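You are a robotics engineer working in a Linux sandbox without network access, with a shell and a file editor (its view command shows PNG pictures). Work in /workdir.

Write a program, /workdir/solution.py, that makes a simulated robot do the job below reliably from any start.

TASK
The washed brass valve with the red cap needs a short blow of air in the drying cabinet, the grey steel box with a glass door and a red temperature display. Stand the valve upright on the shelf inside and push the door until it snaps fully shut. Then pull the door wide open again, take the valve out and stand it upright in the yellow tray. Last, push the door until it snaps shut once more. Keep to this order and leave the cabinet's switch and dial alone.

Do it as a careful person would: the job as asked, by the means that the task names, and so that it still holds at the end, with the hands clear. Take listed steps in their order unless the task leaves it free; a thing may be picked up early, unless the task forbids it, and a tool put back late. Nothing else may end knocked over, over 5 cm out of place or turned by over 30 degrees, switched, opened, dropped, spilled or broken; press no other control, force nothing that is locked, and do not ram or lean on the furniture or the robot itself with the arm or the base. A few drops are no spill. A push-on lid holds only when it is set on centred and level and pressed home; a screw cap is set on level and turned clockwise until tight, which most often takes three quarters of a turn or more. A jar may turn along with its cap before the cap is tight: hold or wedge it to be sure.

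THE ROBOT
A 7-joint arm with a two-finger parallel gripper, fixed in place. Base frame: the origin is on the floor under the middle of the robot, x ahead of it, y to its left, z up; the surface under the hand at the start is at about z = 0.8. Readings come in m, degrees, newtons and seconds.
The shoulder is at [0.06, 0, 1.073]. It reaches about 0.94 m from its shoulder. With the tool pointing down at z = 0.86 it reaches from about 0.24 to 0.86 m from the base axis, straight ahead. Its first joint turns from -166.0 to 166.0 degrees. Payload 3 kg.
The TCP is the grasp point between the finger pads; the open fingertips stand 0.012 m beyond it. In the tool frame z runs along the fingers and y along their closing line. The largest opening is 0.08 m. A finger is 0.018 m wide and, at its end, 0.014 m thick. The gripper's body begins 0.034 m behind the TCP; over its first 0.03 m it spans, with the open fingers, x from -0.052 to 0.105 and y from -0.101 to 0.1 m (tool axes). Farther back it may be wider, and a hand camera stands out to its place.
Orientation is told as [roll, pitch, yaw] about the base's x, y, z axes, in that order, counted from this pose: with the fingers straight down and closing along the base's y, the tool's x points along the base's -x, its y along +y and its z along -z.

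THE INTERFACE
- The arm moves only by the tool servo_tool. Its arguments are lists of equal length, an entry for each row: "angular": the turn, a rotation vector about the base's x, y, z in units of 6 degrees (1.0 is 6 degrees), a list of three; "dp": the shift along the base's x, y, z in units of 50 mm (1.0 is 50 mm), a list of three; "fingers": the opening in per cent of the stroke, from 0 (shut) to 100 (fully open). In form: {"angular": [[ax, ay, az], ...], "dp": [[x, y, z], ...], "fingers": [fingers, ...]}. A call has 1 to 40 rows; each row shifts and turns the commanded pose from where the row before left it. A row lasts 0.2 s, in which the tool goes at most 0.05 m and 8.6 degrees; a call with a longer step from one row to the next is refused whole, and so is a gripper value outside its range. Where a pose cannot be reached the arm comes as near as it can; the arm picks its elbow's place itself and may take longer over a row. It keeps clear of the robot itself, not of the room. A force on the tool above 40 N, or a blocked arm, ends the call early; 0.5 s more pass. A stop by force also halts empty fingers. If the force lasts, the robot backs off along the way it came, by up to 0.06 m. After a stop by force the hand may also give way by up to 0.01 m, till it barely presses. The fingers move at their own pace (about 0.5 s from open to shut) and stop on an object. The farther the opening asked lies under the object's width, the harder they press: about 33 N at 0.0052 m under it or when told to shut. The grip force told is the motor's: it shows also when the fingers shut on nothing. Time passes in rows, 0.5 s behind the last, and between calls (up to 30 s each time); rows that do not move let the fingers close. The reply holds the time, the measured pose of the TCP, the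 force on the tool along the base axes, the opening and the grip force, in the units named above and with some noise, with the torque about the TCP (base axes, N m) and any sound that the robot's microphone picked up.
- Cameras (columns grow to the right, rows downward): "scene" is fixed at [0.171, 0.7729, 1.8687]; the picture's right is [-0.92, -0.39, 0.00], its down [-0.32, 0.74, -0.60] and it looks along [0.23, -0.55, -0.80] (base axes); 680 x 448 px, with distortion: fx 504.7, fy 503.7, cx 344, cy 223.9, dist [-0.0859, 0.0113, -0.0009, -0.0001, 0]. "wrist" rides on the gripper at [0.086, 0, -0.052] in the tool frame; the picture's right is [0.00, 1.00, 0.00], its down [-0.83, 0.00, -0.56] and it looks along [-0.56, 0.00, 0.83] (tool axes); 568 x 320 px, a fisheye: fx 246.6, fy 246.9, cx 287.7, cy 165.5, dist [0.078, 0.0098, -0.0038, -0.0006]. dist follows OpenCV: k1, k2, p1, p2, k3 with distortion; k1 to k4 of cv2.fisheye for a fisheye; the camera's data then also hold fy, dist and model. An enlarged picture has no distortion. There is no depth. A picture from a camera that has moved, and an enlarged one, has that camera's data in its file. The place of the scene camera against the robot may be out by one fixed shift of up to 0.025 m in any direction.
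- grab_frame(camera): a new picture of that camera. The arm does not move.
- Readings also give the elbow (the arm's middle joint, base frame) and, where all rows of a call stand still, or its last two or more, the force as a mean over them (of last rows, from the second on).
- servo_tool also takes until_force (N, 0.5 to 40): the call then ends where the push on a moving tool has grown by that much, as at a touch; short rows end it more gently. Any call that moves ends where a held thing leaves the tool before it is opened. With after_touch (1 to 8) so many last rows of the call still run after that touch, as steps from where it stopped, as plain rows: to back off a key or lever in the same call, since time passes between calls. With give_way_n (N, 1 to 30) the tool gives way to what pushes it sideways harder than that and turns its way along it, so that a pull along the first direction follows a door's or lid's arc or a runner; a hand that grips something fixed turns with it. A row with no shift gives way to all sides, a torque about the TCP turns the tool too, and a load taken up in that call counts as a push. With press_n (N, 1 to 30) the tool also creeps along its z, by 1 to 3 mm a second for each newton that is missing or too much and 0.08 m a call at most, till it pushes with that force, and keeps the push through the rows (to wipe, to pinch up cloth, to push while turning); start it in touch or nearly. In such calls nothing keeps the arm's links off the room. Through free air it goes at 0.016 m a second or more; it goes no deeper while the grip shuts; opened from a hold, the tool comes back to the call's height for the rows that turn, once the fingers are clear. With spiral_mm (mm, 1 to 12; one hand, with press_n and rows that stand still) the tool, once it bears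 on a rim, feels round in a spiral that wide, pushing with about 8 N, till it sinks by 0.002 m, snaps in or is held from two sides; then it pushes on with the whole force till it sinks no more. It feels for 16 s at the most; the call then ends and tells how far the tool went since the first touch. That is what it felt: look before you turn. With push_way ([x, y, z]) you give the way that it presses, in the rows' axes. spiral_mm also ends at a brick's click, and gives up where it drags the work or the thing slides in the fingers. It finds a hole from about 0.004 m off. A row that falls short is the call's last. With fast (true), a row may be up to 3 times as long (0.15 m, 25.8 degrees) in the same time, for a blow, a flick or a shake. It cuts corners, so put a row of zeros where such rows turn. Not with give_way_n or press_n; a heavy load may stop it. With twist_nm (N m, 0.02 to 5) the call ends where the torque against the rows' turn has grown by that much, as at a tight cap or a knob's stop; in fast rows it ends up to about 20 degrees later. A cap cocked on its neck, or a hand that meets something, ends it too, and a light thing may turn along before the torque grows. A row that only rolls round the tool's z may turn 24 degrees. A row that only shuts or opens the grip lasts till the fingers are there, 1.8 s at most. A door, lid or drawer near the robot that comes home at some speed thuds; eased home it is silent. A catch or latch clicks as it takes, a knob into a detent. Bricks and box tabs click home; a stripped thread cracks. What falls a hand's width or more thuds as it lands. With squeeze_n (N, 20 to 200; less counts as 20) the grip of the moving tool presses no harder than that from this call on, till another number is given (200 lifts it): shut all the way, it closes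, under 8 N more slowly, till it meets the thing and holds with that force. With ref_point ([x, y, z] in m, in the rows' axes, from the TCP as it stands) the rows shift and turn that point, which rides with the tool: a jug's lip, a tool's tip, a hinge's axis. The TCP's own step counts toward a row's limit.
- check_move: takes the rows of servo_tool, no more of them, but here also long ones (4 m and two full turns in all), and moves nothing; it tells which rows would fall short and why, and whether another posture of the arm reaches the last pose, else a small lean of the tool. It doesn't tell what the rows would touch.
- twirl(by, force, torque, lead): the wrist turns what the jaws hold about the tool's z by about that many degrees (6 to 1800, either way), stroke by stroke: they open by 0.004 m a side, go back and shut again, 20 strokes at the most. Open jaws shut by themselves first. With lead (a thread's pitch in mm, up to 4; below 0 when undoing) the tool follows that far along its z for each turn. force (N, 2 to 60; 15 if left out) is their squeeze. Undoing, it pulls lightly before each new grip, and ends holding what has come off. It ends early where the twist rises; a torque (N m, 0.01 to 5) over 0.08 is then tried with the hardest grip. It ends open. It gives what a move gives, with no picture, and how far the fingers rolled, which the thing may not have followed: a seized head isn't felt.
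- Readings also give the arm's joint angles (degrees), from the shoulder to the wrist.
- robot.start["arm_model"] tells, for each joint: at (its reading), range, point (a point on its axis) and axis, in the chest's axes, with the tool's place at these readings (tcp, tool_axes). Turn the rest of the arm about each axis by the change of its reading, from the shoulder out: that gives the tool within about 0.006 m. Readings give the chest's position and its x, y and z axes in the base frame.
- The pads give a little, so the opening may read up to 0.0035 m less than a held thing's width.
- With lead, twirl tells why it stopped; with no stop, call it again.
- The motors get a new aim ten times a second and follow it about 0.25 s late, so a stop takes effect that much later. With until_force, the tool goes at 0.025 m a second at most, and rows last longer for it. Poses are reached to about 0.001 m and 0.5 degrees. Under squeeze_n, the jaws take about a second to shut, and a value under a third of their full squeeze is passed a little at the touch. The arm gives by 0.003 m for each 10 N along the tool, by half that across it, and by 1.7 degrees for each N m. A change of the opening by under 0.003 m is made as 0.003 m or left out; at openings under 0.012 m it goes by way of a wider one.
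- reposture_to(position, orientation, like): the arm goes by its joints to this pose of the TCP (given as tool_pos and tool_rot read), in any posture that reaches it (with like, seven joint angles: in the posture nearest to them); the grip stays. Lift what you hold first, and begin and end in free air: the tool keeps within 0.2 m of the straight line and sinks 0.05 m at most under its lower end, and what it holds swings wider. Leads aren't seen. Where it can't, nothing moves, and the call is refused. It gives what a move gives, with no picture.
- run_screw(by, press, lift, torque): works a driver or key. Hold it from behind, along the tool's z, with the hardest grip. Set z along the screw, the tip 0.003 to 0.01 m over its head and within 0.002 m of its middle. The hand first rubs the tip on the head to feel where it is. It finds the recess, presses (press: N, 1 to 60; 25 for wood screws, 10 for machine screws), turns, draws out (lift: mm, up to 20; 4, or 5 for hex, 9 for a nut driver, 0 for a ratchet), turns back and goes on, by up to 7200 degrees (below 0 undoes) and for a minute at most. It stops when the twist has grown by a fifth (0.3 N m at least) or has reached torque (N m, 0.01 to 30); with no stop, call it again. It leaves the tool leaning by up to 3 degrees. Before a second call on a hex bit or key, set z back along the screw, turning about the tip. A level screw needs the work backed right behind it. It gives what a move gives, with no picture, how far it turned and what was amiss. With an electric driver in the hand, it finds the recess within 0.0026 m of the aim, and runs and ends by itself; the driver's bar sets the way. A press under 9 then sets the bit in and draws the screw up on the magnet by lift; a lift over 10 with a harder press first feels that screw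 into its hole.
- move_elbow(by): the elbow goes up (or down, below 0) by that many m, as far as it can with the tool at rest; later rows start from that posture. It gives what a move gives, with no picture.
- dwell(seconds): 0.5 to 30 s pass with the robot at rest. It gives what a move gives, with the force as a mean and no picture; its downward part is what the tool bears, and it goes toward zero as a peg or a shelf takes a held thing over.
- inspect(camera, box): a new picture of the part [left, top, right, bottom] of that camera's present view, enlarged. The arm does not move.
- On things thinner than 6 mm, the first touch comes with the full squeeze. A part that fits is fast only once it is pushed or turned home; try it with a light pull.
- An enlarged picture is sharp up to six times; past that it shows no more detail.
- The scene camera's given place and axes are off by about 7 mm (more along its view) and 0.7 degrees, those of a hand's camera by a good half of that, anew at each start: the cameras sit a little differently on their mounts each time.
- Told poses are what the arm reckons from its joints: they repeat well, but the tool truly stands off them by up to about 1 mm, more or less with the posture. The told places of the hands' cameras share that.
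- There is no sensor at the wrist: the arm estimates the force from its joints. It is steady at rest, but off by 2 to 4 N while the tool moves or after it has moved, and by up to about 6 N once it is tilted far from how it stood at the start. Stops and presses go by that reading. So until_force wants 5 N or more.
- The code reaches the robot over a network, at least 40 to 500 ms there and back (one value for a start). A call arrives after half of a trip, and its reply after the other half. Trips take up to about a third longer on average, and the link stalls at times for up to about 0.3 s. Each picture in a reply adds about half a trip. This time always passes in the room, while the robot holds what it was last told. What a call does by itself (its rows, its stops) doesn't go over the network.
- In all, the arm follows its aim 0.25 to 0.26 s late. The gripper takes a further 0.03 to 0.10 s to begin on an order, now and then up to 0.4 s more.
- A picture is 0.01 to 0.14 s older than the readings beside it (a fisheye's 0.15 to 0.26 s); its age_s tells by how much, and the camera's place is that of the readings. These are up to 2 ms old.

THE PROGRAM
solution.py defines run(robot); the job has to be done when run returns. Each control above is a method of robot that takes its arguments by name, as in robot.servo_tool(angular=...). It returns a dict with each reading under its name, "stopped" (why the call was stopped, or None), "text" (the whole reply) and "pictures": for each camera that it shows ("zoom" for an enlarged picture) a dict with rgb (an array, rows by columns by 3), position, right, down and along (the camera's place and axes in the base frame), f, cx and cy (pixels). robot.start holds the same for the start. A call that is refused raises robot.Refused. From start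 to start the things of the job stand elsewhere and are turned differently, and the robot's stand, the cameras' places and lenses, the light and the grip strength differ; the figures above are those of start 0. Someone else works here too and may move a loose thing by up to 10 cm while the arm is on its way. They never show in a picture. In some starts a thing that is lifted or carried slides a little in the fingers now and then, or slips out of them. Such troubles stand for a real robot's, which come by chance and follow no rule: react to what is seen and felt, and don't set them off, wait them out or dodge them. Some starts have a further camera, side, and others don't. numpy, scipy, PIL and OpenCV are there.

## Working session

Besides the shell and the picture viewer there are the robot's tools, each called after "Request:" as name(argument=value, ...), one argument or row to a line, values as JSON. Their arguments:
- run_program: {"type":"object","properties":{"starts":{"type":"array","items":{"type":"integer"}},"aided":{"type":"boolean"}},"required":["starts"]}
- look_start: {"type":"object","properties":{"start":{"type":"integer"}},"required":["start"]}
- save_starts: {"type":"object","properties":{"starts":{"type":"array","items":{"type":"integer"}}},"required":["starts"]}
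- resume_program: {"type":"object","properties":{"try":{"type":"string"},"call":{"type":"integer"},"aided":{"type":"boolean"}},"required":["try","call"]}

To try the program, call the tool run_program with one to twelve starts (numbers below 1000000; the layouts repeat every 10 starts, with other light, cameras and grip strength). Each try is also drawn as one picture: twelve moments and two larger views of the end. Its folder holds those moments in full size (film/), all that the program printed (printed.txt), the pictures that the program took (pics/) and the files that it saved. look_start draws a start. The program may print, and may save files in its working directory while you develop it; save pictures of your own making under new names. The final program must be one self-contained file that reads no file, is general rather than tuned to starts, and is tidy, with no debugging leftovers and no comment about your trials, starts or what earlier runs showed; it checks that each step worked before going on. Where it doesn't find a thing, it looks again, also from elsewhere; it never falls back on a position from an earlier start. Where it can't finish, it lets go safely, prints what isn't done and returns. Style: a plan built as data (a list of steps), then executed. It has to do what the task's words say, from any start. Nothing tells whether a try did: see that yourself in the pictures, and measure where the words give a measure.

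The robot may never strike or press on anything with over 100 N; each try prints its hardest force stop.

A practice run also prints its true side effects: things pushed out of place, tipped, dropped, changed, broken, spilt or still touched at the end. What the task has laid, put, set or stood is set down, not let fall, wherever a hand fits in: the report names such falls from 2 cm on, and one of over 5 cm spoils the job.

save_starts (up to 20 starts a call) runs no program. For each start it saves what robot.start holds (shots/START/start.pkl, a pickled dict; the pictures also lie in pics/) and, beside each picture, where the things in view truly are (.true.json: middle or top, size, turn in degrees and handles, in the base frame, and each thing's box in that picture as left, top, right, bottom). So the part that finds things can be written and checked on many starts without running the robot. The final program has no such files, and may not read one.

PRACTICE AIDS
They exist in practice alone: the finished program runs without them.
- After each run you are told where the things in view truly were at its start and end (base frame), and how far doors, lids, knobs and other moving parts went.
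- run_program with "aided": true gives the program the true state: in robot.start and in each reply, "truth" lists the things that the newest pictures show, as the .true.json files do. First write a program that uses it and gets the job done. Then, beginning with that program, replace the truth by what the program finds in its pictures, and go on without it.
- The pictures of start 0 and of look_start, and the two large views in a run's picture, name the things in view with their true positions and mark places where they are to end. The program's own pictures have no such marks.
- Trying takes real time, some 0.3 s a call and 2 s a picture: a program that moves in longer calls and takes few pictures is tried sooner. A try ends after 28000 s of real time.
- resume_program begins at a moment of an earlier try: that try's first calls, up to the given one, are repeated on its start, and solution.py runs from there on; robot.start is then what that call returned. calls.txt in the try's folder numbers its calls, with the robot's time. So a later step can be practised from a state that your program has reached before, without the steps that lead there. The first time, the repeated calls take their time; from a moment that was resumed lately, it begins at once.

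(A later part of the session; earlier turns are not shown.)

```bash
cd /workdir && wc -l src/* && cat src/a_head.py src/b_plan.py
```

```text
  112 src/a_head.py
  363 src/b_plan.py
  144 src/c_routes.py
  116 src/d_hand.py
  237 src/e_see.py
  972 total
"""Dry the brass valve in the drying cabinet and stand it in the yellow tray.

The wrist camera finds the cabinet, its door, the valve and the tray. For each step a
family of routes is played through on a model of the arm and the room, and the one with
the most room to spare is driven. The job itself is the list PLAN at the end of the file.

Lengths are in metres and angles in degrees. The cabinet frame has its origin on the bench
under the door's hinge, x into the cabinet, y to the left of it and z up.
"""
from dataclasses import dataclass, field
from itertools import product

import cv2
import numpy as np
from scipy.ndimage import gaussian_filter1d, map_coordinates
from scipy.optimize import least_squares
from scipy.sparse.csgraph import dijkstra
from scipy.spatial.transform import Rotation

UP = np.array([0.0, 0.0, 1.0])
BENCH_Z = 0.8                # rough height of the bench, refined from the pictures
TRAVEL_Z = 1.33              # the hand changes posture at this height, over everything

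# The cabinet, in its own frame; boxes are (x0, x1, y0, y1, z0, z1).
FRONT_X = 0.017
SHELF_Z = 0.086
SHELF_MIDDLE_Y = -0.18
BENCH_EDGE_X = -0.263
CABINET_BOXES = np.array([
    (FRONT_X, 0.32, -0.025, 0.0, 0.0, 0.36),        # left wall
    (0.015, 0.32, -0.49, -0.335, 0.0, 0.36),        # right wall and control panel
    (FRONT_X, 0.32, -0.36, 0.0, 0.335, 0.36),       # roof
    (0.28, 0.32, -0.36, 0.0, 0.0, 0.36),            # back wall
    (-0.022, FRONT_X, -0.455, -0.397, 0.07, 0.24),  # switch and dial, with a margin
])
FLOOR_BOXES = np.array([
    (BENCH_EDGE_X, 0.6, -2.0, 2.0, -0.15, 0.0),     # bench
    (FRONT_X, 0.32, -0.36, 0.0, 0.0, 0.026),        # sill
    (0.037, 0.32, -0.36, 0.0, 0.0, SHELF_Z),        # shelf
])
NEIGHBOUR_BOXES = np.array([
    (0.0, 0.6, 0.08, 1.0, 0.0, 0.3),                # the back of the bench holds other gear
    (0.14, 0.6, -1.05, -0.49, 0.0, 0.12),
    (0.0, 0.6, -2.0, -1.05, 0.0, 0.3),
])

# The door, in a frame that turns with it: along from the hinge, outward, up.
DOOR_BOX = np.array([(0.0, 0.36, -0.016, 0.0, 0.007, 0.355)])
HANDLE_ALONG, HANDLE_OUT = 0.338, 0.039
HANDLE_BOX = np.array([(0.332, 0.344, 0.0, 0.044, 0.12, 0.24)])

# The valve, measured from its foot.
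VALVE_HEIGHT = 0.116
CAP_RADIUS = 0.017
BARREL_WIDTH = 0.03
GRIP_HEIGHT = 0.071

TRAY_SIZE = np.array([0.444, 0.204])
TRAY_FLOOR_Z, TRAY_RIM_Z, TRAY_PARTS_Z = 0.004, 0.03, 0.07

OPEN, SHUT = 0.08, 0.0
# The hand's camera in the tool frame: its place, and its right, down and along as columns.
CAMERA_PLACE = np.array([0.086, 0.0, -0.052])
CAMERA_AXES = np.array([[0.0, -0.826, -0.563], [1.0, 0.0, 0.0], [0.0, -0.563, 0.826]])


class Trouble(Exception):
    """A step did not work out."""


def about_z(angle):
    c, s = np.cos(np.radians(angle)), np.sin(np.radians(angle))
    return np.array([[c, -s, 0.0], [s, c, 0.0], [0.0, 0.0, 1.0]])


def level(heading):
    """The level unit vector with this heading."""
    return about_z(heading)[:, 0]


def unit(vectors):
    return vectors / (np.linalg.norm(vectors, axis=-1, keepdims=True) + 1e-12)


def heading_of(vector):
    return np.degrees(np.arctan2(vector[1], vector[0]))


def wrap(angle):
    return (angle + 180.0) % 360.0 - 180.0


@dataclass
class Cabinet:
    """Where the cabinet stands in the base frame, and how far its door is open."""
    origin: np.ndarray
    yaw: float
    door: float = 0.0

    def to_base(self, points):
        return np.asarray(points, float) @ about_z(self.yaw).T + self.origin

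    def from_base(self, points):
        return (np.asarray(points, float) - self.origin) @ about_z(self.yaw)

    def on_door(self, points, door):
        """Base-frame places of (along, outward, up) points with the door at this angle."""
        c, s = np.cos(np.radians(door)), np.sin(np.radians(door))
        axes = np.array([[-s, -c, 0.0], [-c, s, 0.0], [0.0, 0.0, 1.0]])
        return self.to_base(np.asarray(points, float) @ axes)


# ---------------------------------------------------------------- the arm and its routes

# A waypoint is a row of numbers. Heading and pitch give the way the fingers point (pitch 90
# is straight down); with roll 180 the camera rides on top of the hand, with roll 0 under it.
HEADING, PITCH, ROLL, OPENING, DOOR, CONTACT = range(3, 9)
FREE, AT_VALVE, CARRYING, AT_DOOR = range(4)


def waypoint(position, heading, pitch, roll, opening, door, contact=FREE):
    return np.array([*position, heading, pitch, roll, opening, door, contact], float)


def changed(point, shift=0.0, **columns):
    """A copy of a waypoint, shifted and with some of its columns replaced."""
    names = {"z": 2, "heading": HEADING, "pitch": PITCH, "opening": OPENING, "door": DOOR,
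             "contact": CONTACT}
    point = point.copy()
    point[:3] += shift
    for name, value in columns.items():
        point[names[name]] = value
    return point


def tool_axes(points):
    """The tool's x, y and z as matrix columns, for one waypoint or an array of them."""
    heading, pitch, roll = (np.radians(points[..., k]) for k in (HEADING, PITCH, ROLL))
    z = np.stack([np.cos(heading) * np.cos(pitch), np.sin(heading) * np.cos(pitch),
                  -np.sin(pitch)], -1)
    left = np.stack([-np.sin(heading), np.cos(heading), np.zeros_like(heading)], -1)
    y = np.cos(roll)[..., None] * left - np.sin(roll)[..., None] * np.cross(left, z)
    return np.stack([np.cross(y, z), y, z], -1)


def backed(point, distance, **columns):
    """A waypoint drawn back along the fingers."""
    return changed(point, -distance * tool_axes(point)[:, 2], **columns)


def steps_between(a, b, length, angle):
    change = b - a
    turn = np.linalg.norm(change[..., HEADING:OPENING], axis=-1)
    shift = np.linalg.norm(change[..., :3], axis=-1)
    return max(1, int(np.ceil(np.max(np.maximum(shift / length, turn / angle)) - 1e-6)))


def rotation_vectors(matrices):
    return Rotation.from_matrix(matrices).as_rotvec()


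# Spheres (x, y, z, radius) that cover the arm when all joints read zero, from the shoulder,
# each with the number of joints that move it.
ARM_SPHERES = np.array([
    (1, 0, -0.07, 0, 0.06), (2, 0, 0.07, 0, 0.06),
    (2, 0, 0, 0.12, 0.06), (2, 0, 0, 0.18, 0.06), (3, 0, 0, 0.25, 0.06),
    (3, 0.082, 0.06, 0.316, 0.056), (4, 0.082, -0.06, 0.316, 0.056), (4, 0, 0, 0.4, 0.06),
    (5, 0, 0, 0.47, 0.06), (5, 0, 0.05, 0.52, 0.045), (5, 0, 0.08, 0.57, 0.036),
    (5, 0, 0.09, 0.62, 0.036), (5, 0, 0.08, 0.7, 0.055), (5, 0, 0.02, 0.7, 0.055),
    (6, -0.088, 0, 0.655, 0.05), (6, -0.088, 0, 0.7, 0.05), (6, -0.088, 0, 0.74, 0.047),
    (7, -0.088, 0, 0.775, 0.047),
])
WRIST_SPHERES = 6            # the last ones of ARM_SPHERES, which can reach the robot's stand
# Spheres in the tool frame: the gripper's body, the boxes on it and the camera.
BODY_SPHERES = np.array(
    [(x, y, -0.045, 0.012) for x in (-0.01, 0.01) for y in np.linspace(-0.092, 0.092, 9)]
    + [(0, y, -0.078, 0.03) for y in np.linspace(-0.076, 0.076, 5)]
    + [(0, y, -0.12, 0.025) for y in (-0.085, -0.05, 0.05, 0.085)]
    + [(-0.042, y, z, 0.013) for y in (-0.007, 0.007) for z in (-0.048, -0.067)]
    + [(0.091, 0, -0.059, 0.019), (0.06, 0, -0.07, 0.012)])
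FINGER_SPHERES = np.array([(0, 0.006, 0.003, 0.011), (0, 0.018, -0.022, 0.012)])
# The robot's own stand as boxes in the base frame: plate, column, mast and the mast's head.
STAND_BOXES = np.array([
    (-0.19, 0.19, -0.14, 0.22, 0.6, 0.745), (-0.01, 0.13, -0.07, 0.07, 0.7, 1.13),
    (-0.18, -0.12, 0.135, 0.195, 0.7, 1.5), (-0.21, -0.08, 0.06, 0.26, 1.46, 1.64),
])


def box_distance(points, boxes):
    """Distance of each point to the nearest of some boxes; below zero inside one."""
    nearest = np.full(points.shape[:-1], np.inf, np.float32)
    x, y, z = (np.ascontiguousarray(points[..., k], np.float32) for k in range(3))
    for x0, x1, y0, y1, z0, z1 in boxes.astype(np.float32):
        a, b, c = np.maximum(x0 - x, x - x1), np.maximum(y0 - y, y - y1), np.maximum(z0 - z, z - z1)
        outside = np.sqrt(np.maximum(a, 0) ** 2 + np.maximum(b, 0) ** 2 + np.maximum(c, 0) ** 2)
        nearest = np.minimum(nearest, outside + np.minimum(np.maximum(np.maximum(a, b), c), 0))
    return nearest


def post_distance(points, posts):
    """Distance of each point to the nearest of some upright posts (x, y, radius, top)."""
    nearest = np.full(points.shape[:-1], np.inf)
    if len(posts):
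        low = points[..., 2] < posts[:, 3].max() + 0.1
        near = points[low][:, None].astype(np.float32)
        posts = posts.astype(np.float32)
        aside = np.hypot(near[..., 0] - posts[:, 0], near[..., 1] - posts[:, 1]) - posts[:, 2]
        above = near[..., 2] - posts[:, 3]
        distance = np.hypot(np.maximum(aside, 0), np.maximum(above, 0))
        nearest[low] = (distance + np.minimum(np.maximum(aside, above), 0)).min(1)
    return nearest


class Arm:
    """Kinematics of the arm, for many postures at once. Joint angles are in radians here."""

    def __init__(self, start):
        model = start["arm_model"]
        chest = np.array(start["chest position"])
        self.limits = np.radians(model["range"])
        self.points = np.array(model["point"]) + chest
        self.axes = np.array(model["axis"])
        self.axes /= np.linalg.norm(self.axes, axis=1, keepdims=True)
        self.tcp, self.tool = np.array(model["tcp"]) + chest, np.array(model["tool_axes"]).T
        self.shoulder = self.points[0].copy()
        turns, shifts = self.links(-np.radians([model["at"]]))
        self.tcp, self.tool = turns[0, 7] @ self.tcp + shifts[0, 7], turns[0, 7] @ self.tool
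        self.points = np.einsum("jab,jb->ja", turns[0, :7], self.points) + shifts[0, :7]
        self.axes = np.einsum("jab,jb->ja", turns[0, :7], self.axes)

    def links(self, q):
        """The turn and shift of each link against the posture that the model holds."""
        turns, shifts = np.empty((len(q), 8, 3, 3)), np.zeros((len(q), 8, 3))
        turns[:, 0] = np.eye(3)
        for j, (point, axis) in enumerate(zip(self.points, self.axes)):
            cross = np.cross(np.eye(3), axis)
            angle = q[:, j, None, None]
            turn = np.eye(3) + np.sin(angle) * cross + (1 - np.cos(angle)) * (cross @ cross)
            turns[:, j + 1] = turns[:, j] @ turn
            shifts[:, j + 1] = shifts[:, j] + (turns[:, j] - turns[:, j + 1]) @ point
        return turns, shifts

    def pose(self, q):
        turns, shifts = self.links(q)
        return turns[:, 7] @ self.tcp + shifts[:, 7], turns[:, 7] @ self.tool

    def follow(self, q, position, axes, rounds=3):
        """Go to the poses with the least joint motion, as the servo does; also tell the miss."""
        for done in range(rounds + 1):
            turns, shifts = self.links(q)
            tcp = turns[:, 7] @ self.tcp + shifts[:, 7]
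            now = turns[:, 7] @ self.tool
            error = np.c_[position - tcp, np.cross(now, axes, axis=1).sum(2) / 2]
            if done == rounds:
                return q, np.linalg.norm(error * [1, 1, 1, 0.2, 0.2, 0.2], axis=1)
            points = np.einsum("njab,jb->nja", turns[:, :7], self.points) + shifts[:, :7]
            spins = np.einsum("njab,jb->nja", turns[:, :7], self.axes)
            jacobian = np.concatenate([np.cross(spins, tcp[:, None] - points), spins], 2)
            normal = jacobian.transpose(0, 2, 1) @ jacobian + 1e-4 * np.eye(6)
            step = (jacobian @ np.linalg.solve(normal, error[..., None]))[..., 0]
            q = q + np.clip(step, -0.3, 0.3)

    def postures(self, points, rng):
        """A posture for each waypoint, found from a random guess with the elbow up."""
        position, axes = points[:, :3], tool_axes(points)
        bearing = np.arctan2(*(position - 0.2 * axes[:, :, 2] - self.shoulder).T[1::-1])
        swing = np.radians(rng.uniform(-85, 85, len(points)))
        q = np.radians(rng.uniform([0, -50, 0, 90, -140, 20, 0], [0, 20, 0, 140, 140, 110, 0],
                                   (len(points), 7)))
        q[:, 0], q[:, 2] = bearing + swing, -swing
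        middle = self.limits.mean(1)
        for _ in range(4):
            twist = self.pose(q)[1].transpose(0, 2, 1) @ axes
            q[:, 6] += np.arctan2(twist[:, 1, 0] - twist[:, 0, 1], twist[:, 0, 0] + twist[:, 1, 1])
            q, miss = self.follow(q, position, axes, 4)
            q = (q - middle + np.pi) % (2 * np.pi) + middle - np.pi
        return q, miss

    def joint_room(self, q):
        """Degrees left to the nearest joint limit, or to a stretched elbow."""
        room = np.minimum(q - self.limits[:, 0], self.limits[:, 1] - q).min(1)
        return np.minimum(np.degrees(room), np.degrees(q[:, 3]) - 30)

    def spheres(self, q):
        turns, shifts = self.links(q)
        link = ARM_SPHERES[:, 0].astype(int)
        centres = ARM_SPHERES[:, 1:4] + self.shoulder
        return np.einsum("nsab,sb->nsa", turns[:, link], centres) + shifts[:, link]


@dataclass
class Room:
    """What the arm has to keep clear of. Posts are rows of (x, y, radius, top)."""
    cabinet: Cabinet = None
    valve_posts: np.ndarray = field(default_factory=lambda: np.empty((0, 4)))
    tray_posts: np.ndarray = field(default_factory=lambda: np.empty((0, 4)))

    def gaps(self, points, door, floor=True, leaf=True, valve=True):
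        """Distance of points [route, sphere] to the things; the flags hold for each route."""
        if self.cabinet is None:
            aside = np.hypot(points[..., 0] - 0.06, points[..., 1])
            return np.maximum(points[..., 2] - (BENCH_Z + 0.38), 0.3 - aside)
        local = self.cabinet.from_base(points)
        c, s = np.cos(np.radians(door))[:, None], np.sin(np.radians(door))[:, None]
        x, y, z = local[..., 0], local[..., 1], local[..., 2]
        on_door = np.stack([-s * x - c * y, s * y - c * x, z], -1)
        gap = np.minimum(box_distance(local, np.r_[CABINET_BOXES, NEIGHBOUR_BOXES]),
                         post_distance(points, self.tray_posts))
        for counts, distance in ((floor, box_distance(local, FLOOR_BOXES)),
                                 (leaf, box_distance(on_door, np.r_[DOOR_BOX, HANDLE_BOX])),
                                 (valve, post_distance(points, self.valve_posts))):
            gap = np.where(np.reshape(counts, (-1, 1)), np.minimum(gap, distance), gap)
        return gap

    def hand_clearance(self, points, axes):
        """The least gap between the things and the hand, with what it carries."""
        door, contact = points[:, DOOR], points[:, CONTACT]
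        valve = (contact == FREE) | (contact == AT_DOOR)
        body = points[:, None, :3] + BODY_SPHERES[:, :3] @ axes.transpose(0, 2, 1)
        gap = (self.gaps(body, door, valve=valve) - BODY_SPHERES[:, 3]).min(1)
        gap = np.minimum(gap, (box_distance(body, STAND_BOXES) - BODY_SPHERES[:, 3]).min(1) - 0.02)
        for side in (-1, 1):
            spread = side * (FINGER_SPHERES[:, 1] + points[:, OPENING, None] / 2)
            fingers = (points[:, None, :3] + spread[..., None] * axes[:, None, :, 1]
                       + FINGER_SPHERES[:, 2, None] * axes[:, None, :, 2])
            gaps = self.gaps(fingers, door, leaf=contact != AT_DOOR, valve=valve)
            gaps = (gaps - FINGER_SPHERES[:, 3]).min(1)
            gap = np.minimum(gap, np.where(contact == AT_DOOR, gaps + 0.015, gaps))
        if (contact == CARRYING).any():
            load = points[:, None, :3] + np.outer([-0.055, -0.02, 0.03], UP)
            gaps = self.gaps(load, door, floor=False, valve=False).min(1) - 0.024
            gap = np.where(contact == CARRYING, np.minimum(gap, gaps), gap)
        return gap

    def arm_clearance(self, spheres, door):
        """The least gap between the arm's links and the things or the robot's stand."""
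        radii = ARM_SPHERES[:, 4]
        gap = (self.gaps(spheres[:, 2:], door) - radii[2:]).min(1)
        mast = box_distance(spheres[:, 2:], STAND_BOXES[2:]) - radii[2:]
        stand = box_distance(spheres[:, -WRIST_SPHERES:], STAND_BOXES) - radii[-WRIST_SPHERES:]
        return np.minimum(gap, np.minimum(mast.min(1), stand.min(1)) - 0.015)


@dataclass
class Route:
    """Named legs, each a list of waypoints, and the posture to begin them in."""
    legs: dict
    cost: float = 0.0
    posture: np.ndarray = None
    gap: float = 0.0
    joint_room: float = 0.0

    def __getitem__(self, name):
        return self.legs[name]

    def points(self):
        return np.array([point for leg in self.legs.values() for point in leg])


LEAST_GAP, LEAST_JOINT_ROOM = 0.004, 4.0


def rank_routes(arm, room, routes, posture=None, most=250, tries=4000):
    """Those of the routes that can be driven, best first. All must have as many waypoints.

    They begin in the given posture, or else in the one that suits each of them best.
    """
    if not routes:
        return []
    corners = np.array([route.points() for route in routes])
    path = [corners[:, 0]]
    for a, b in zip(corners.transpose(1, 0, 2), corners.transpose(1, 0, 2)[1:]):
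        count = steps_between(a, b, 0.03, 8.0)
        for share in np.arange(1, count + 1) / count:
            path.append(a + share * (b - a))
            path[-1][:, CONTACT] = b[:, CONTACT]

    def crowding(gap):
        return np.exp(-np.minimum(gap, 0.2) / 0.012)

    rng = np.random.default_rng(0)
    alive = np.arange(len(routes))
    hand_gaps = np.zeros((len(routes), len(path)))
    for k in np.argsort([points[:, 2].mean() for points in path]):
        points = path[k][alive]
        axes = tool_axes(points)
        hand_gaps[alive, k] = room.hand_clearance(points, axes)
        wrist = points[:, :3] - 0.207 * axes[:, :, 2]
        reach = np.linalg.norm(wrist - arm.shoulder, axis=1)
        alive = alive[(hand_gaps[alive, k] > LEAST_GAP) & (reach > 0.17) & (reach < 0.805)]
        if not len(alive):
            return []
    own = np.array([route.cost for route in routes])
    promise = own[alive] + crowding(hand_gaps[alive]).max(1)
    alive = alive[np.argsort(promise + rng.random(len(alive)))[:most]]

    if posture is None:
        alive = np.repeat(alive, tries // len(alive))
        q, _ = arm.postures(path[0][alive], rng)
    else:
        q = np.tile(np.radians(posture), (len(alive), 1))
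    first, _ = arm.follow(q, path[0][alive, :3], tool_axes(path[0][alive]))
    q = first
    tally = np.tile([np.inf, np.inf, 0.0, 0.0], (len(alive), 1))   # gap, joint room, strain, jump
    for k, points in enumerate(path):
        points = points[alive]
        before = q
        q, miss = arm.follow(q, points[:, :3], tool_axes(points), 2)
        gap = np.minimum(room.arm_clearance(arm.spheres(q), points[:, DOOR]), hand_gaps[alive, k])
        joint_room = arm.joint_room(q)
        tally[:, :2] = np.minimum(tally[:, :2], np.c_[gap, joint_room])
        tally[:, 2] += crowding(gap) + np.exp(-np.maximum(joint_room, 0) / 12)
        tally[:, 3] = np.maximum(tally[:, 3], np.abs(q - before).max(1))
        good = (miss < 0.002) & (gap > LEAST_GAP) & (joint_room > LEAST_JOINT_ROOM)
        alive, q, first, tally = alive[good], q[good], first[good], tally[good]
        if not len(alive):
            return []
    gap, joint_room, strain, jump = tally.T
    cost = (own[alive] + 1.5 * crowding(gap) + np.exp(-joint_room / 12) + 2 * strain / len(path)
            + np.maximum(jump - 0.2, 0))
    return [Route(routes[alive[k]].legs, cost[k], np.degrees(first[k]), gap[k], joint_room[k])
            for k in np.argsort(cost)]


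def joint_path(arm, room, first, last, opening):
    """Postures that lead from one to the other well clear of everything, or None."""
    ends = np.radians([first, last])
    door = room.cabinet.door if room.cabinet else 0.0

    def clearance(q):
        position, axes = arm.pose(q)
        points = np.tile(waypoint(UP, 0, 0, 0, opening, door), (len(q), 1))
        points[:, :3] = position
        spheres = arm.spheres(q)
        hand = position[:, None] + BODY_SPHERES[:, :3] @ axes.transpose(0, 2, 1)
        hand = np.concatenate([hand, position[:, None]], 1)
        own = np.linalg.norm(hand[:, :, None] - spheres[:, None, :-WRIST_SPHERES], axis=-1)
        return np.min([room.hand_clearance(points, axes),
                       room.arm_clearance(spheres, points[:, DOOR]), own.min((1, 2)) - 0.06,
                       hand[..., 2].min(1) - BENCH_Z - 0.15, position[:, 0] + 0.1], axis=0)

    at_ends = clearance(ends) - 0.004

    def free(q):
        apart = np.abs(q[:, None] - ends).max(2)
        return clearance(q) > np.minimum((at_ends + 0.06 * apart).min(1), 0.05)

    rng = np.random.default_rng(1)
    for spread in (0.5, 0.8, 1.1):
        nodes = ends[0] + rng.uniform(-0.2, 1.2, (600, 1)).clip(0, 1) * (ends[1] - ends[0])
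        nodes += rng.normal(0, spread, nodes.shape) * rng.uniform(0.3, 1, (600, 1))
        nodes = nodes[arm.joint_room(nodes) > 8]
        nodes = np.r_[ends, nodes[free(nodes)][:200]]
        weights = [1.5, 2, 1.2, 1.2, 0.7, 0.7, 0.4]
        lengths = np.linalg.norm((nodes[:, None] - nodes) * weights, axis=2) + 0.1
        checked = set()
        for _ in range(500):
            before = dijkstra(lengths, indices=1, return_predecessors=True)[1]
            if before[0] < 0:
                break
            chain = [0]
            while chain[-1] != 1:
                chain.append(before[chain[-1]])
            for a, b in zip(chain, chain[1:]):
                if (a, b) not in checked:
                    count = int(np.abs(nodes[a] - nodes[b]).max() / 0.04) + 2
                    if not free(np.linspace(nodes[a], nodes[b], count)).all():
                        lengths[a, b] = lengths[b, a] = 0
                        break
                    checked.add((a, b))
            else:
                return np.degrees(nodes[chain])
    return None
```

```bash
cd /workdir && cat src/c_routes.py src/d_hand.py
```

```text
# ---------------------------------------------------------------- families of routes

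UNDER, ON_TOP = 0.0, 180.0
CAMERA_TILT = 34.2
GRIP_PITCHES = (15.0, 27.0)
SHELF_SPOT = np.array([0.1, SHELF_MIDDLE_Y, SHELF_Z])
AJAR, WIDE_OPEN = 24.0, 100.0


def view_routes(eye, target, roll, opening, door):
    """Poses that put the hand's camera near this place and aim it at the target."""
    routes = []
    for *offset, twist in product((-0.07, 0.0, 0.07), (-0.07, 0.0, 0.07), (0.0, 0.07),
                                  (-15.0, 0.0, 15.0)):
        sight = target - eye - offset
        dip = np.degrees(np.arctan2(-sight[2], np.hypot(*sight[:2])))
        pitch = dip + CAMERA_TILT * np.cos(np.radians(roll))
        point = waypoint(eye + offset, heading_of(sight) + twist, pitch, roll, opening, door)
        point[:3] -= tool_axes(point) @ CAMERA_PLACE
        routes.append(Route({"view": [point]}, 5 * np.linalg.norm(offset) + abs(twist) / 50))
    return routes


def outside(cabinet, point, distance):
    """The waypoint drawn back level along its heading to this far in front of the cabinet."""
    depth = cabinet.from_base(point[:3])[0] - FRONT_X + distance
    slant = np.cos(np.radians(point[HEADING] - cabinet.yaw))
    return changed(point, -depth / slant * level(point[HEADING]))


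def grip_at(foot, heading, pitch, door, contact=AT_VALVE):
    """The waypoint that holds the valve by its barrel while it stands at this place."""
    point = waypoint(foot + GRIP_HEIGHT * UP, heading, pitch, ON_TOP, OPEN, door, contact)
    return backed(point, 0.002)


def in_cabinet(cabinet, foot):
    x, y, z = cabinet.from_base(foot)
    return x > FRONT_X and -0.36 < y < 0 and z > SHELF_Z / 2


def pick_legs(cabinet, foot, heading, pitch):
    """The legs that come down to the standing valve, take it and bring it into the open."""
    grip = grip_at(foot, heading, pitch, cabinet.door)
    ready = backed(grip, 0.06, contact=FREE)
    lifted = changed(grip, 0.02 * UP, opening=BARREL_WIDTH, contact=CARRYING)
    if in_cabinet(cabinet, foot):
        view = outside(cabinet, ready, 0.07)
        clear = outside(cabinet, lifted, 0.07)
    else:
        view = changed(ready, 0.08 * UP)
        clear = changed(lifted, z=cabinet.origin[2] + GRIP_HEIGHT + TRAY_PARTS_Z + 0.025)
    return {"view": [view], "ready": [ready], "grip": [grip],
            "lift": [lifted], "clear": [clear]}


def place_legs(cabinet, foot, heading, pitch):
    """The legs that carry the valve to this place, stand it there and leave it."""
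    down = changed(grip_at(foot, heading, pitch, cabinet.door, CARRYING), opening=BARREL_WIDTH)
    away = backed(down, 0.06, opening=OPEN, contact=AT_VALVE)
    if in_cabinet(cabinet, foot):
        over = changed(down, 0.022 * UP)
        near = outside(cabinet, over, 0.07)
        back = outside(cabinet, away, 0.07)
    else:
        over = changed(down, 0.022 * UP)
        near = changed(down, z=cabinet.origin[2] + GRIP_HEIGHT + TRAY_PARTS_Z + 0.025)
        back = changed(away, 0.08 * UP)
    return {"near": [near], "over": [over], "down": [down],
            "release": [changed(down, opening=OPEN, contact=AT_VALVE)],
            "back": [away, back]}


def headings_at(arm, cabinet, foot):
    """The ways that the hand may point when it holds the valve at this place."""
    if in_cabinet(cabinet, foot):
        return cabinet.yaw + np.arange(-36.0, 37, 12)
    return heading_of(foot - arm.shoulder) + np.arange(-105.0, 106, 15)


def carry_routes(arm, cabinet, foot, targets):
    """Routes that move the standing valve to one of the targets, given as (place, cost)."""
    routes = []
    for pitch in GRIP_PITCHES:
        picks = [pick_legs(cabinet, foot, heading, pitch)
                 for heading in headings_at(arm, cabinet, foot)]
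        for target, cost in targets:
            for heading in headings_at(arm, cabinet, target):
                place = place_legs(cabinet, target, heading, pitch)
                routes += [Route({**pick, **place},
                                 cost + abs(heading - pick["grip"][0][HEADING]) / 600)
                           for pick in picks]
    return routes


def door_angles(first, last, count=12):
    return np.linspace(first, last, count + 1)


def edge_routes(arm, cabinet, goal):
    """Routes that swing the door to this angle with shut fingers behind its top rail."""
    side = 1.0 if goal < cabinet.door else -1.0
    face = 0.0 if side > 0 else DOOR_BOX[0, 2]
    height = DOOR_BOX[0, 5] - 0.011
    routes = []
    for first_along, last_along, pitch, roll, twist in product(
            (0.2, 0.26, 0.32), (0.26, 0.32), (90.0, 75.0), (0.0, ON_TOP), (-40.0, 0.0, 40.0)):
        sweep = []
        for door in door_angles(cabinet.door + 6 * side, goal):
            along = first_along + (last_along - first_along) * len(sweep) / 12
            position = cabinet.on_door([along, face + 0.012 * side, height], door)
            heading = heading_of(position - arm.shoulder) + twist
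            swung = min(door, cabinet.door) if side > 0 else max(door, cabinet.door)
            sweep.append(waypoint(position, heading, pitch, roll, SHUT, swung, AT_DOOR))
        off = changed(sweep[-1], cabinet.on_door([0, 0.025 * side, 0], goal) - cabinet.origin)
        legs = {"over": [changed(sweep[0], 0.05 * UP, contact=FREE)], "ready": [changed(sweep[0], contact=FREE)],
                "sweep": sweep[1:], "off": [off, changed(off, 0.06 * UP)]}
        routes.append(Route(legs, 0.5 * (0.32 - first_along) + 6 * (0.32 - last_along)))
    return routes


def handle_routes(cabinet, goal):
    """Routes that take the handle and pull the door to this angle; the bar turns in the grip."""
    routes = []
    for first_slant, swivel, (pitch, roll, height) in product(
            (-24.0, -12.0, 0.0, 12.0, 24.0), (0.0, 12.0, 24.0),
            ((5.0, ON_TOP, 0.19), (20.0, ON_TOP, 0.2), (10.0, 0.0, 0.19), (25.0, 0.0, 0.2),
             (40.0, 0.0, 0.21), (52.0, 0.0, 0.212))):
        pull = []
        for door in door_angles(cabinet.door, goal):
            slant = first_slant + swivel * len(pull) / 12
            position = cabinet.on_door([HANDLE_ALONG, HANDLE_OUT, height], door)
            pull.append(waypoint(position, cabinet.yaw - door + slant, pitch, roll, 0.01, door,
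                                 AT_DOOR))
        grip = changed(pull[0], opening=0.045)
        view = backed(grip, 0.09, contact=FREE)
        loose = changed(pull[-1], opening=0.035)
        off = changed(loose, -0.07 * level(loose[HEADING]))
        legs = {"view": [view], "grip": [grip], "pull": pull[1:],
                "release": [loose], "off": [off]}
        routes.append(Route(legs, abs(first_slant) / 150 + swivel / 60))
    return routes


# ---------------------------------------------------------------- driving the robot

TOOL_AT_ZERO = np.diag([-1.0, 1.0, -1.0])


class Hand:
    """Drives the tool through waypoints and keeps the newest readings."""

    def __init__(self, robot):
        self.robot, self.reading = robot, robot.start
        self.arm = Arm(robot.start)
        self.opening = OPEN
        self.aim = self.position, self.axes      # the commanded pose, where rows go on from
        self.heard = ""

    @property
    def position(self):
        return np.array(self.reading["tool_pos"])

    @property
    def axes(self):
        turn = Rotation.from_euler("xyz", self.reading["tool_rot"], degrees=True)
        return turn.as_matrix() @ TOOL_AT_ZERO

    @property
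    def joints(self):
        return np.array(self.reading["joint angles"])

    @property
    def force(self):
        return np.array(self.reading.get("mean force", self.reading["ft_force"]))

    @property
    def width(self):
        return self.reading["grip_width"]

    def where(self, like):
        """The commanded pose as a waypoint, with its angles near those of the given one."""
        position, axes = self.aim
        left = axes[:, 1] * np.cos(np.radians(like[ROLL]))
        heading = like[HEADING] + wrap(heading_of(left) - 90 - like[HEADING])
        pitch = np.degrees(np.arctan2(-axes[2, 2], axes[:, 2] @ level(heading)))
        return changed(like, position - like[:3], heading=heading, pitch=pitch)

    def note(self, reading):
        self.reading = reading
        self.heard += reading["text"]
        return reading["stopped"]

    def rows(self, points, length):
        """Shifts and turns that lead from the commanded pose through the waypoints."""
        path = [self.where(points[0])]
        for point in points:
            count = steps_between(path[-1], point, length, min(6.0, 250 * length))
            path += list(np.linspace(path[-1], point, count + 1)[1:])
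        path = np.array(path)
        axes = tool_axes(path)
        axes[0] = self.aim[1]
        return np.diff(path[:, :3], axis=0), rotation_vectors(axes[1:] @ axes[:-1].transpose(0, 2, 1))

    def servo(self, shifts, turns, **options):
        """Run the rows; tell why they stopped early, if they did."""
        for k in range(0, len(shifts), 40):
            part = slice(k, k + 40)
            stopped = self.note(self.robot.servo_tool(
                dp=(shifts[part] / 0.05).tolist(), angular=(np.degrees(turns[part]) / 6).tolist(),
                fingers=[100 * self.opening / OPEN] * len(shifts[part]), **options))
            if stopped:
                self.aim = self.position, self.axes
                return stopped
            axes = self.aim[1]
            for turn in Rotation.from_rotvec(turns[part]).as_matrix():
                axes = turn @ axes
            self.aim = self.aim[0] + shifts[part].sum(0), axes
        return None

    def drive(self, points, length=0.025, **options):
        """Go through the waypoints in rows of this length; tell why it stopped early, if so."""
        return self.servo(*self.rows(points, length), **options)

    def go(self, points, length=0.025):
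        """Go through the waypoints in free air, all the way."""
        stopped = self.drive(points, length)
        if stopped or np.linalg.norm(self.position - points[-1][:3]) > 0.008:
            self.aim = self.position, self.axes
            raise Trouble(f"the hand did not get through ({stopped or 'it fell short'})")

    def shift(self, by, length=0.025, **options):
        count = max(1, int(np.ceil(np.linalg.norm(by) / length)))
        return self.servo(np.tile(by / count, (count, 1)), np.zeros((count, 3)), **options)

    def fingers(self, opening, **options):
        self.opening = opening
        self.servo(np.zeros((3, 3)), np.zeros((3, 3)), **options)

    def take_posture(self, postures):
        """Go by the joints through these postures, in stretches that are nearly straight."""
        for a, b in zip(postures, postures[1:]):
            tcp, _ = self.arm.pose(np.radians(np.linspace(a, b, 9)))
            bulge = np.linalg.norm(tcp - np.linspace(tcp[0], tcp[-1], 9), axis=1).max()
            if bulge > 0.04 or np.abs(b - a).max() > 70:
                self.take_posture([a, (a + b) / 2, b])
                continue
            position, axes = self.arm.pose(np.radians([b]))
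            angles = Rotation.from_matrix(axes[0] @ TOOL_AT_ZERO).as_euler("xyz", degrees=True)
            try:
                stopped = self.note(self.robot.reposture_to(
                    position=position[0].tolist(), orientation=angles.tolist(), like=b.tolist()))
            except self.robot.Refused as refusal:
                raise Trouble(f"the arm refused a posture ({refusal})") from None
            self.aim = self.position, self.axes
            print('   like', b.round(1), 'off', (self.joints - b).round(1), (self.position-position[0]).round(4))
            if stopped or np.abs(self.joints - b).max() > 15:
                raise Trouble(f"the arm did not reach a posture ({stopped})")
```

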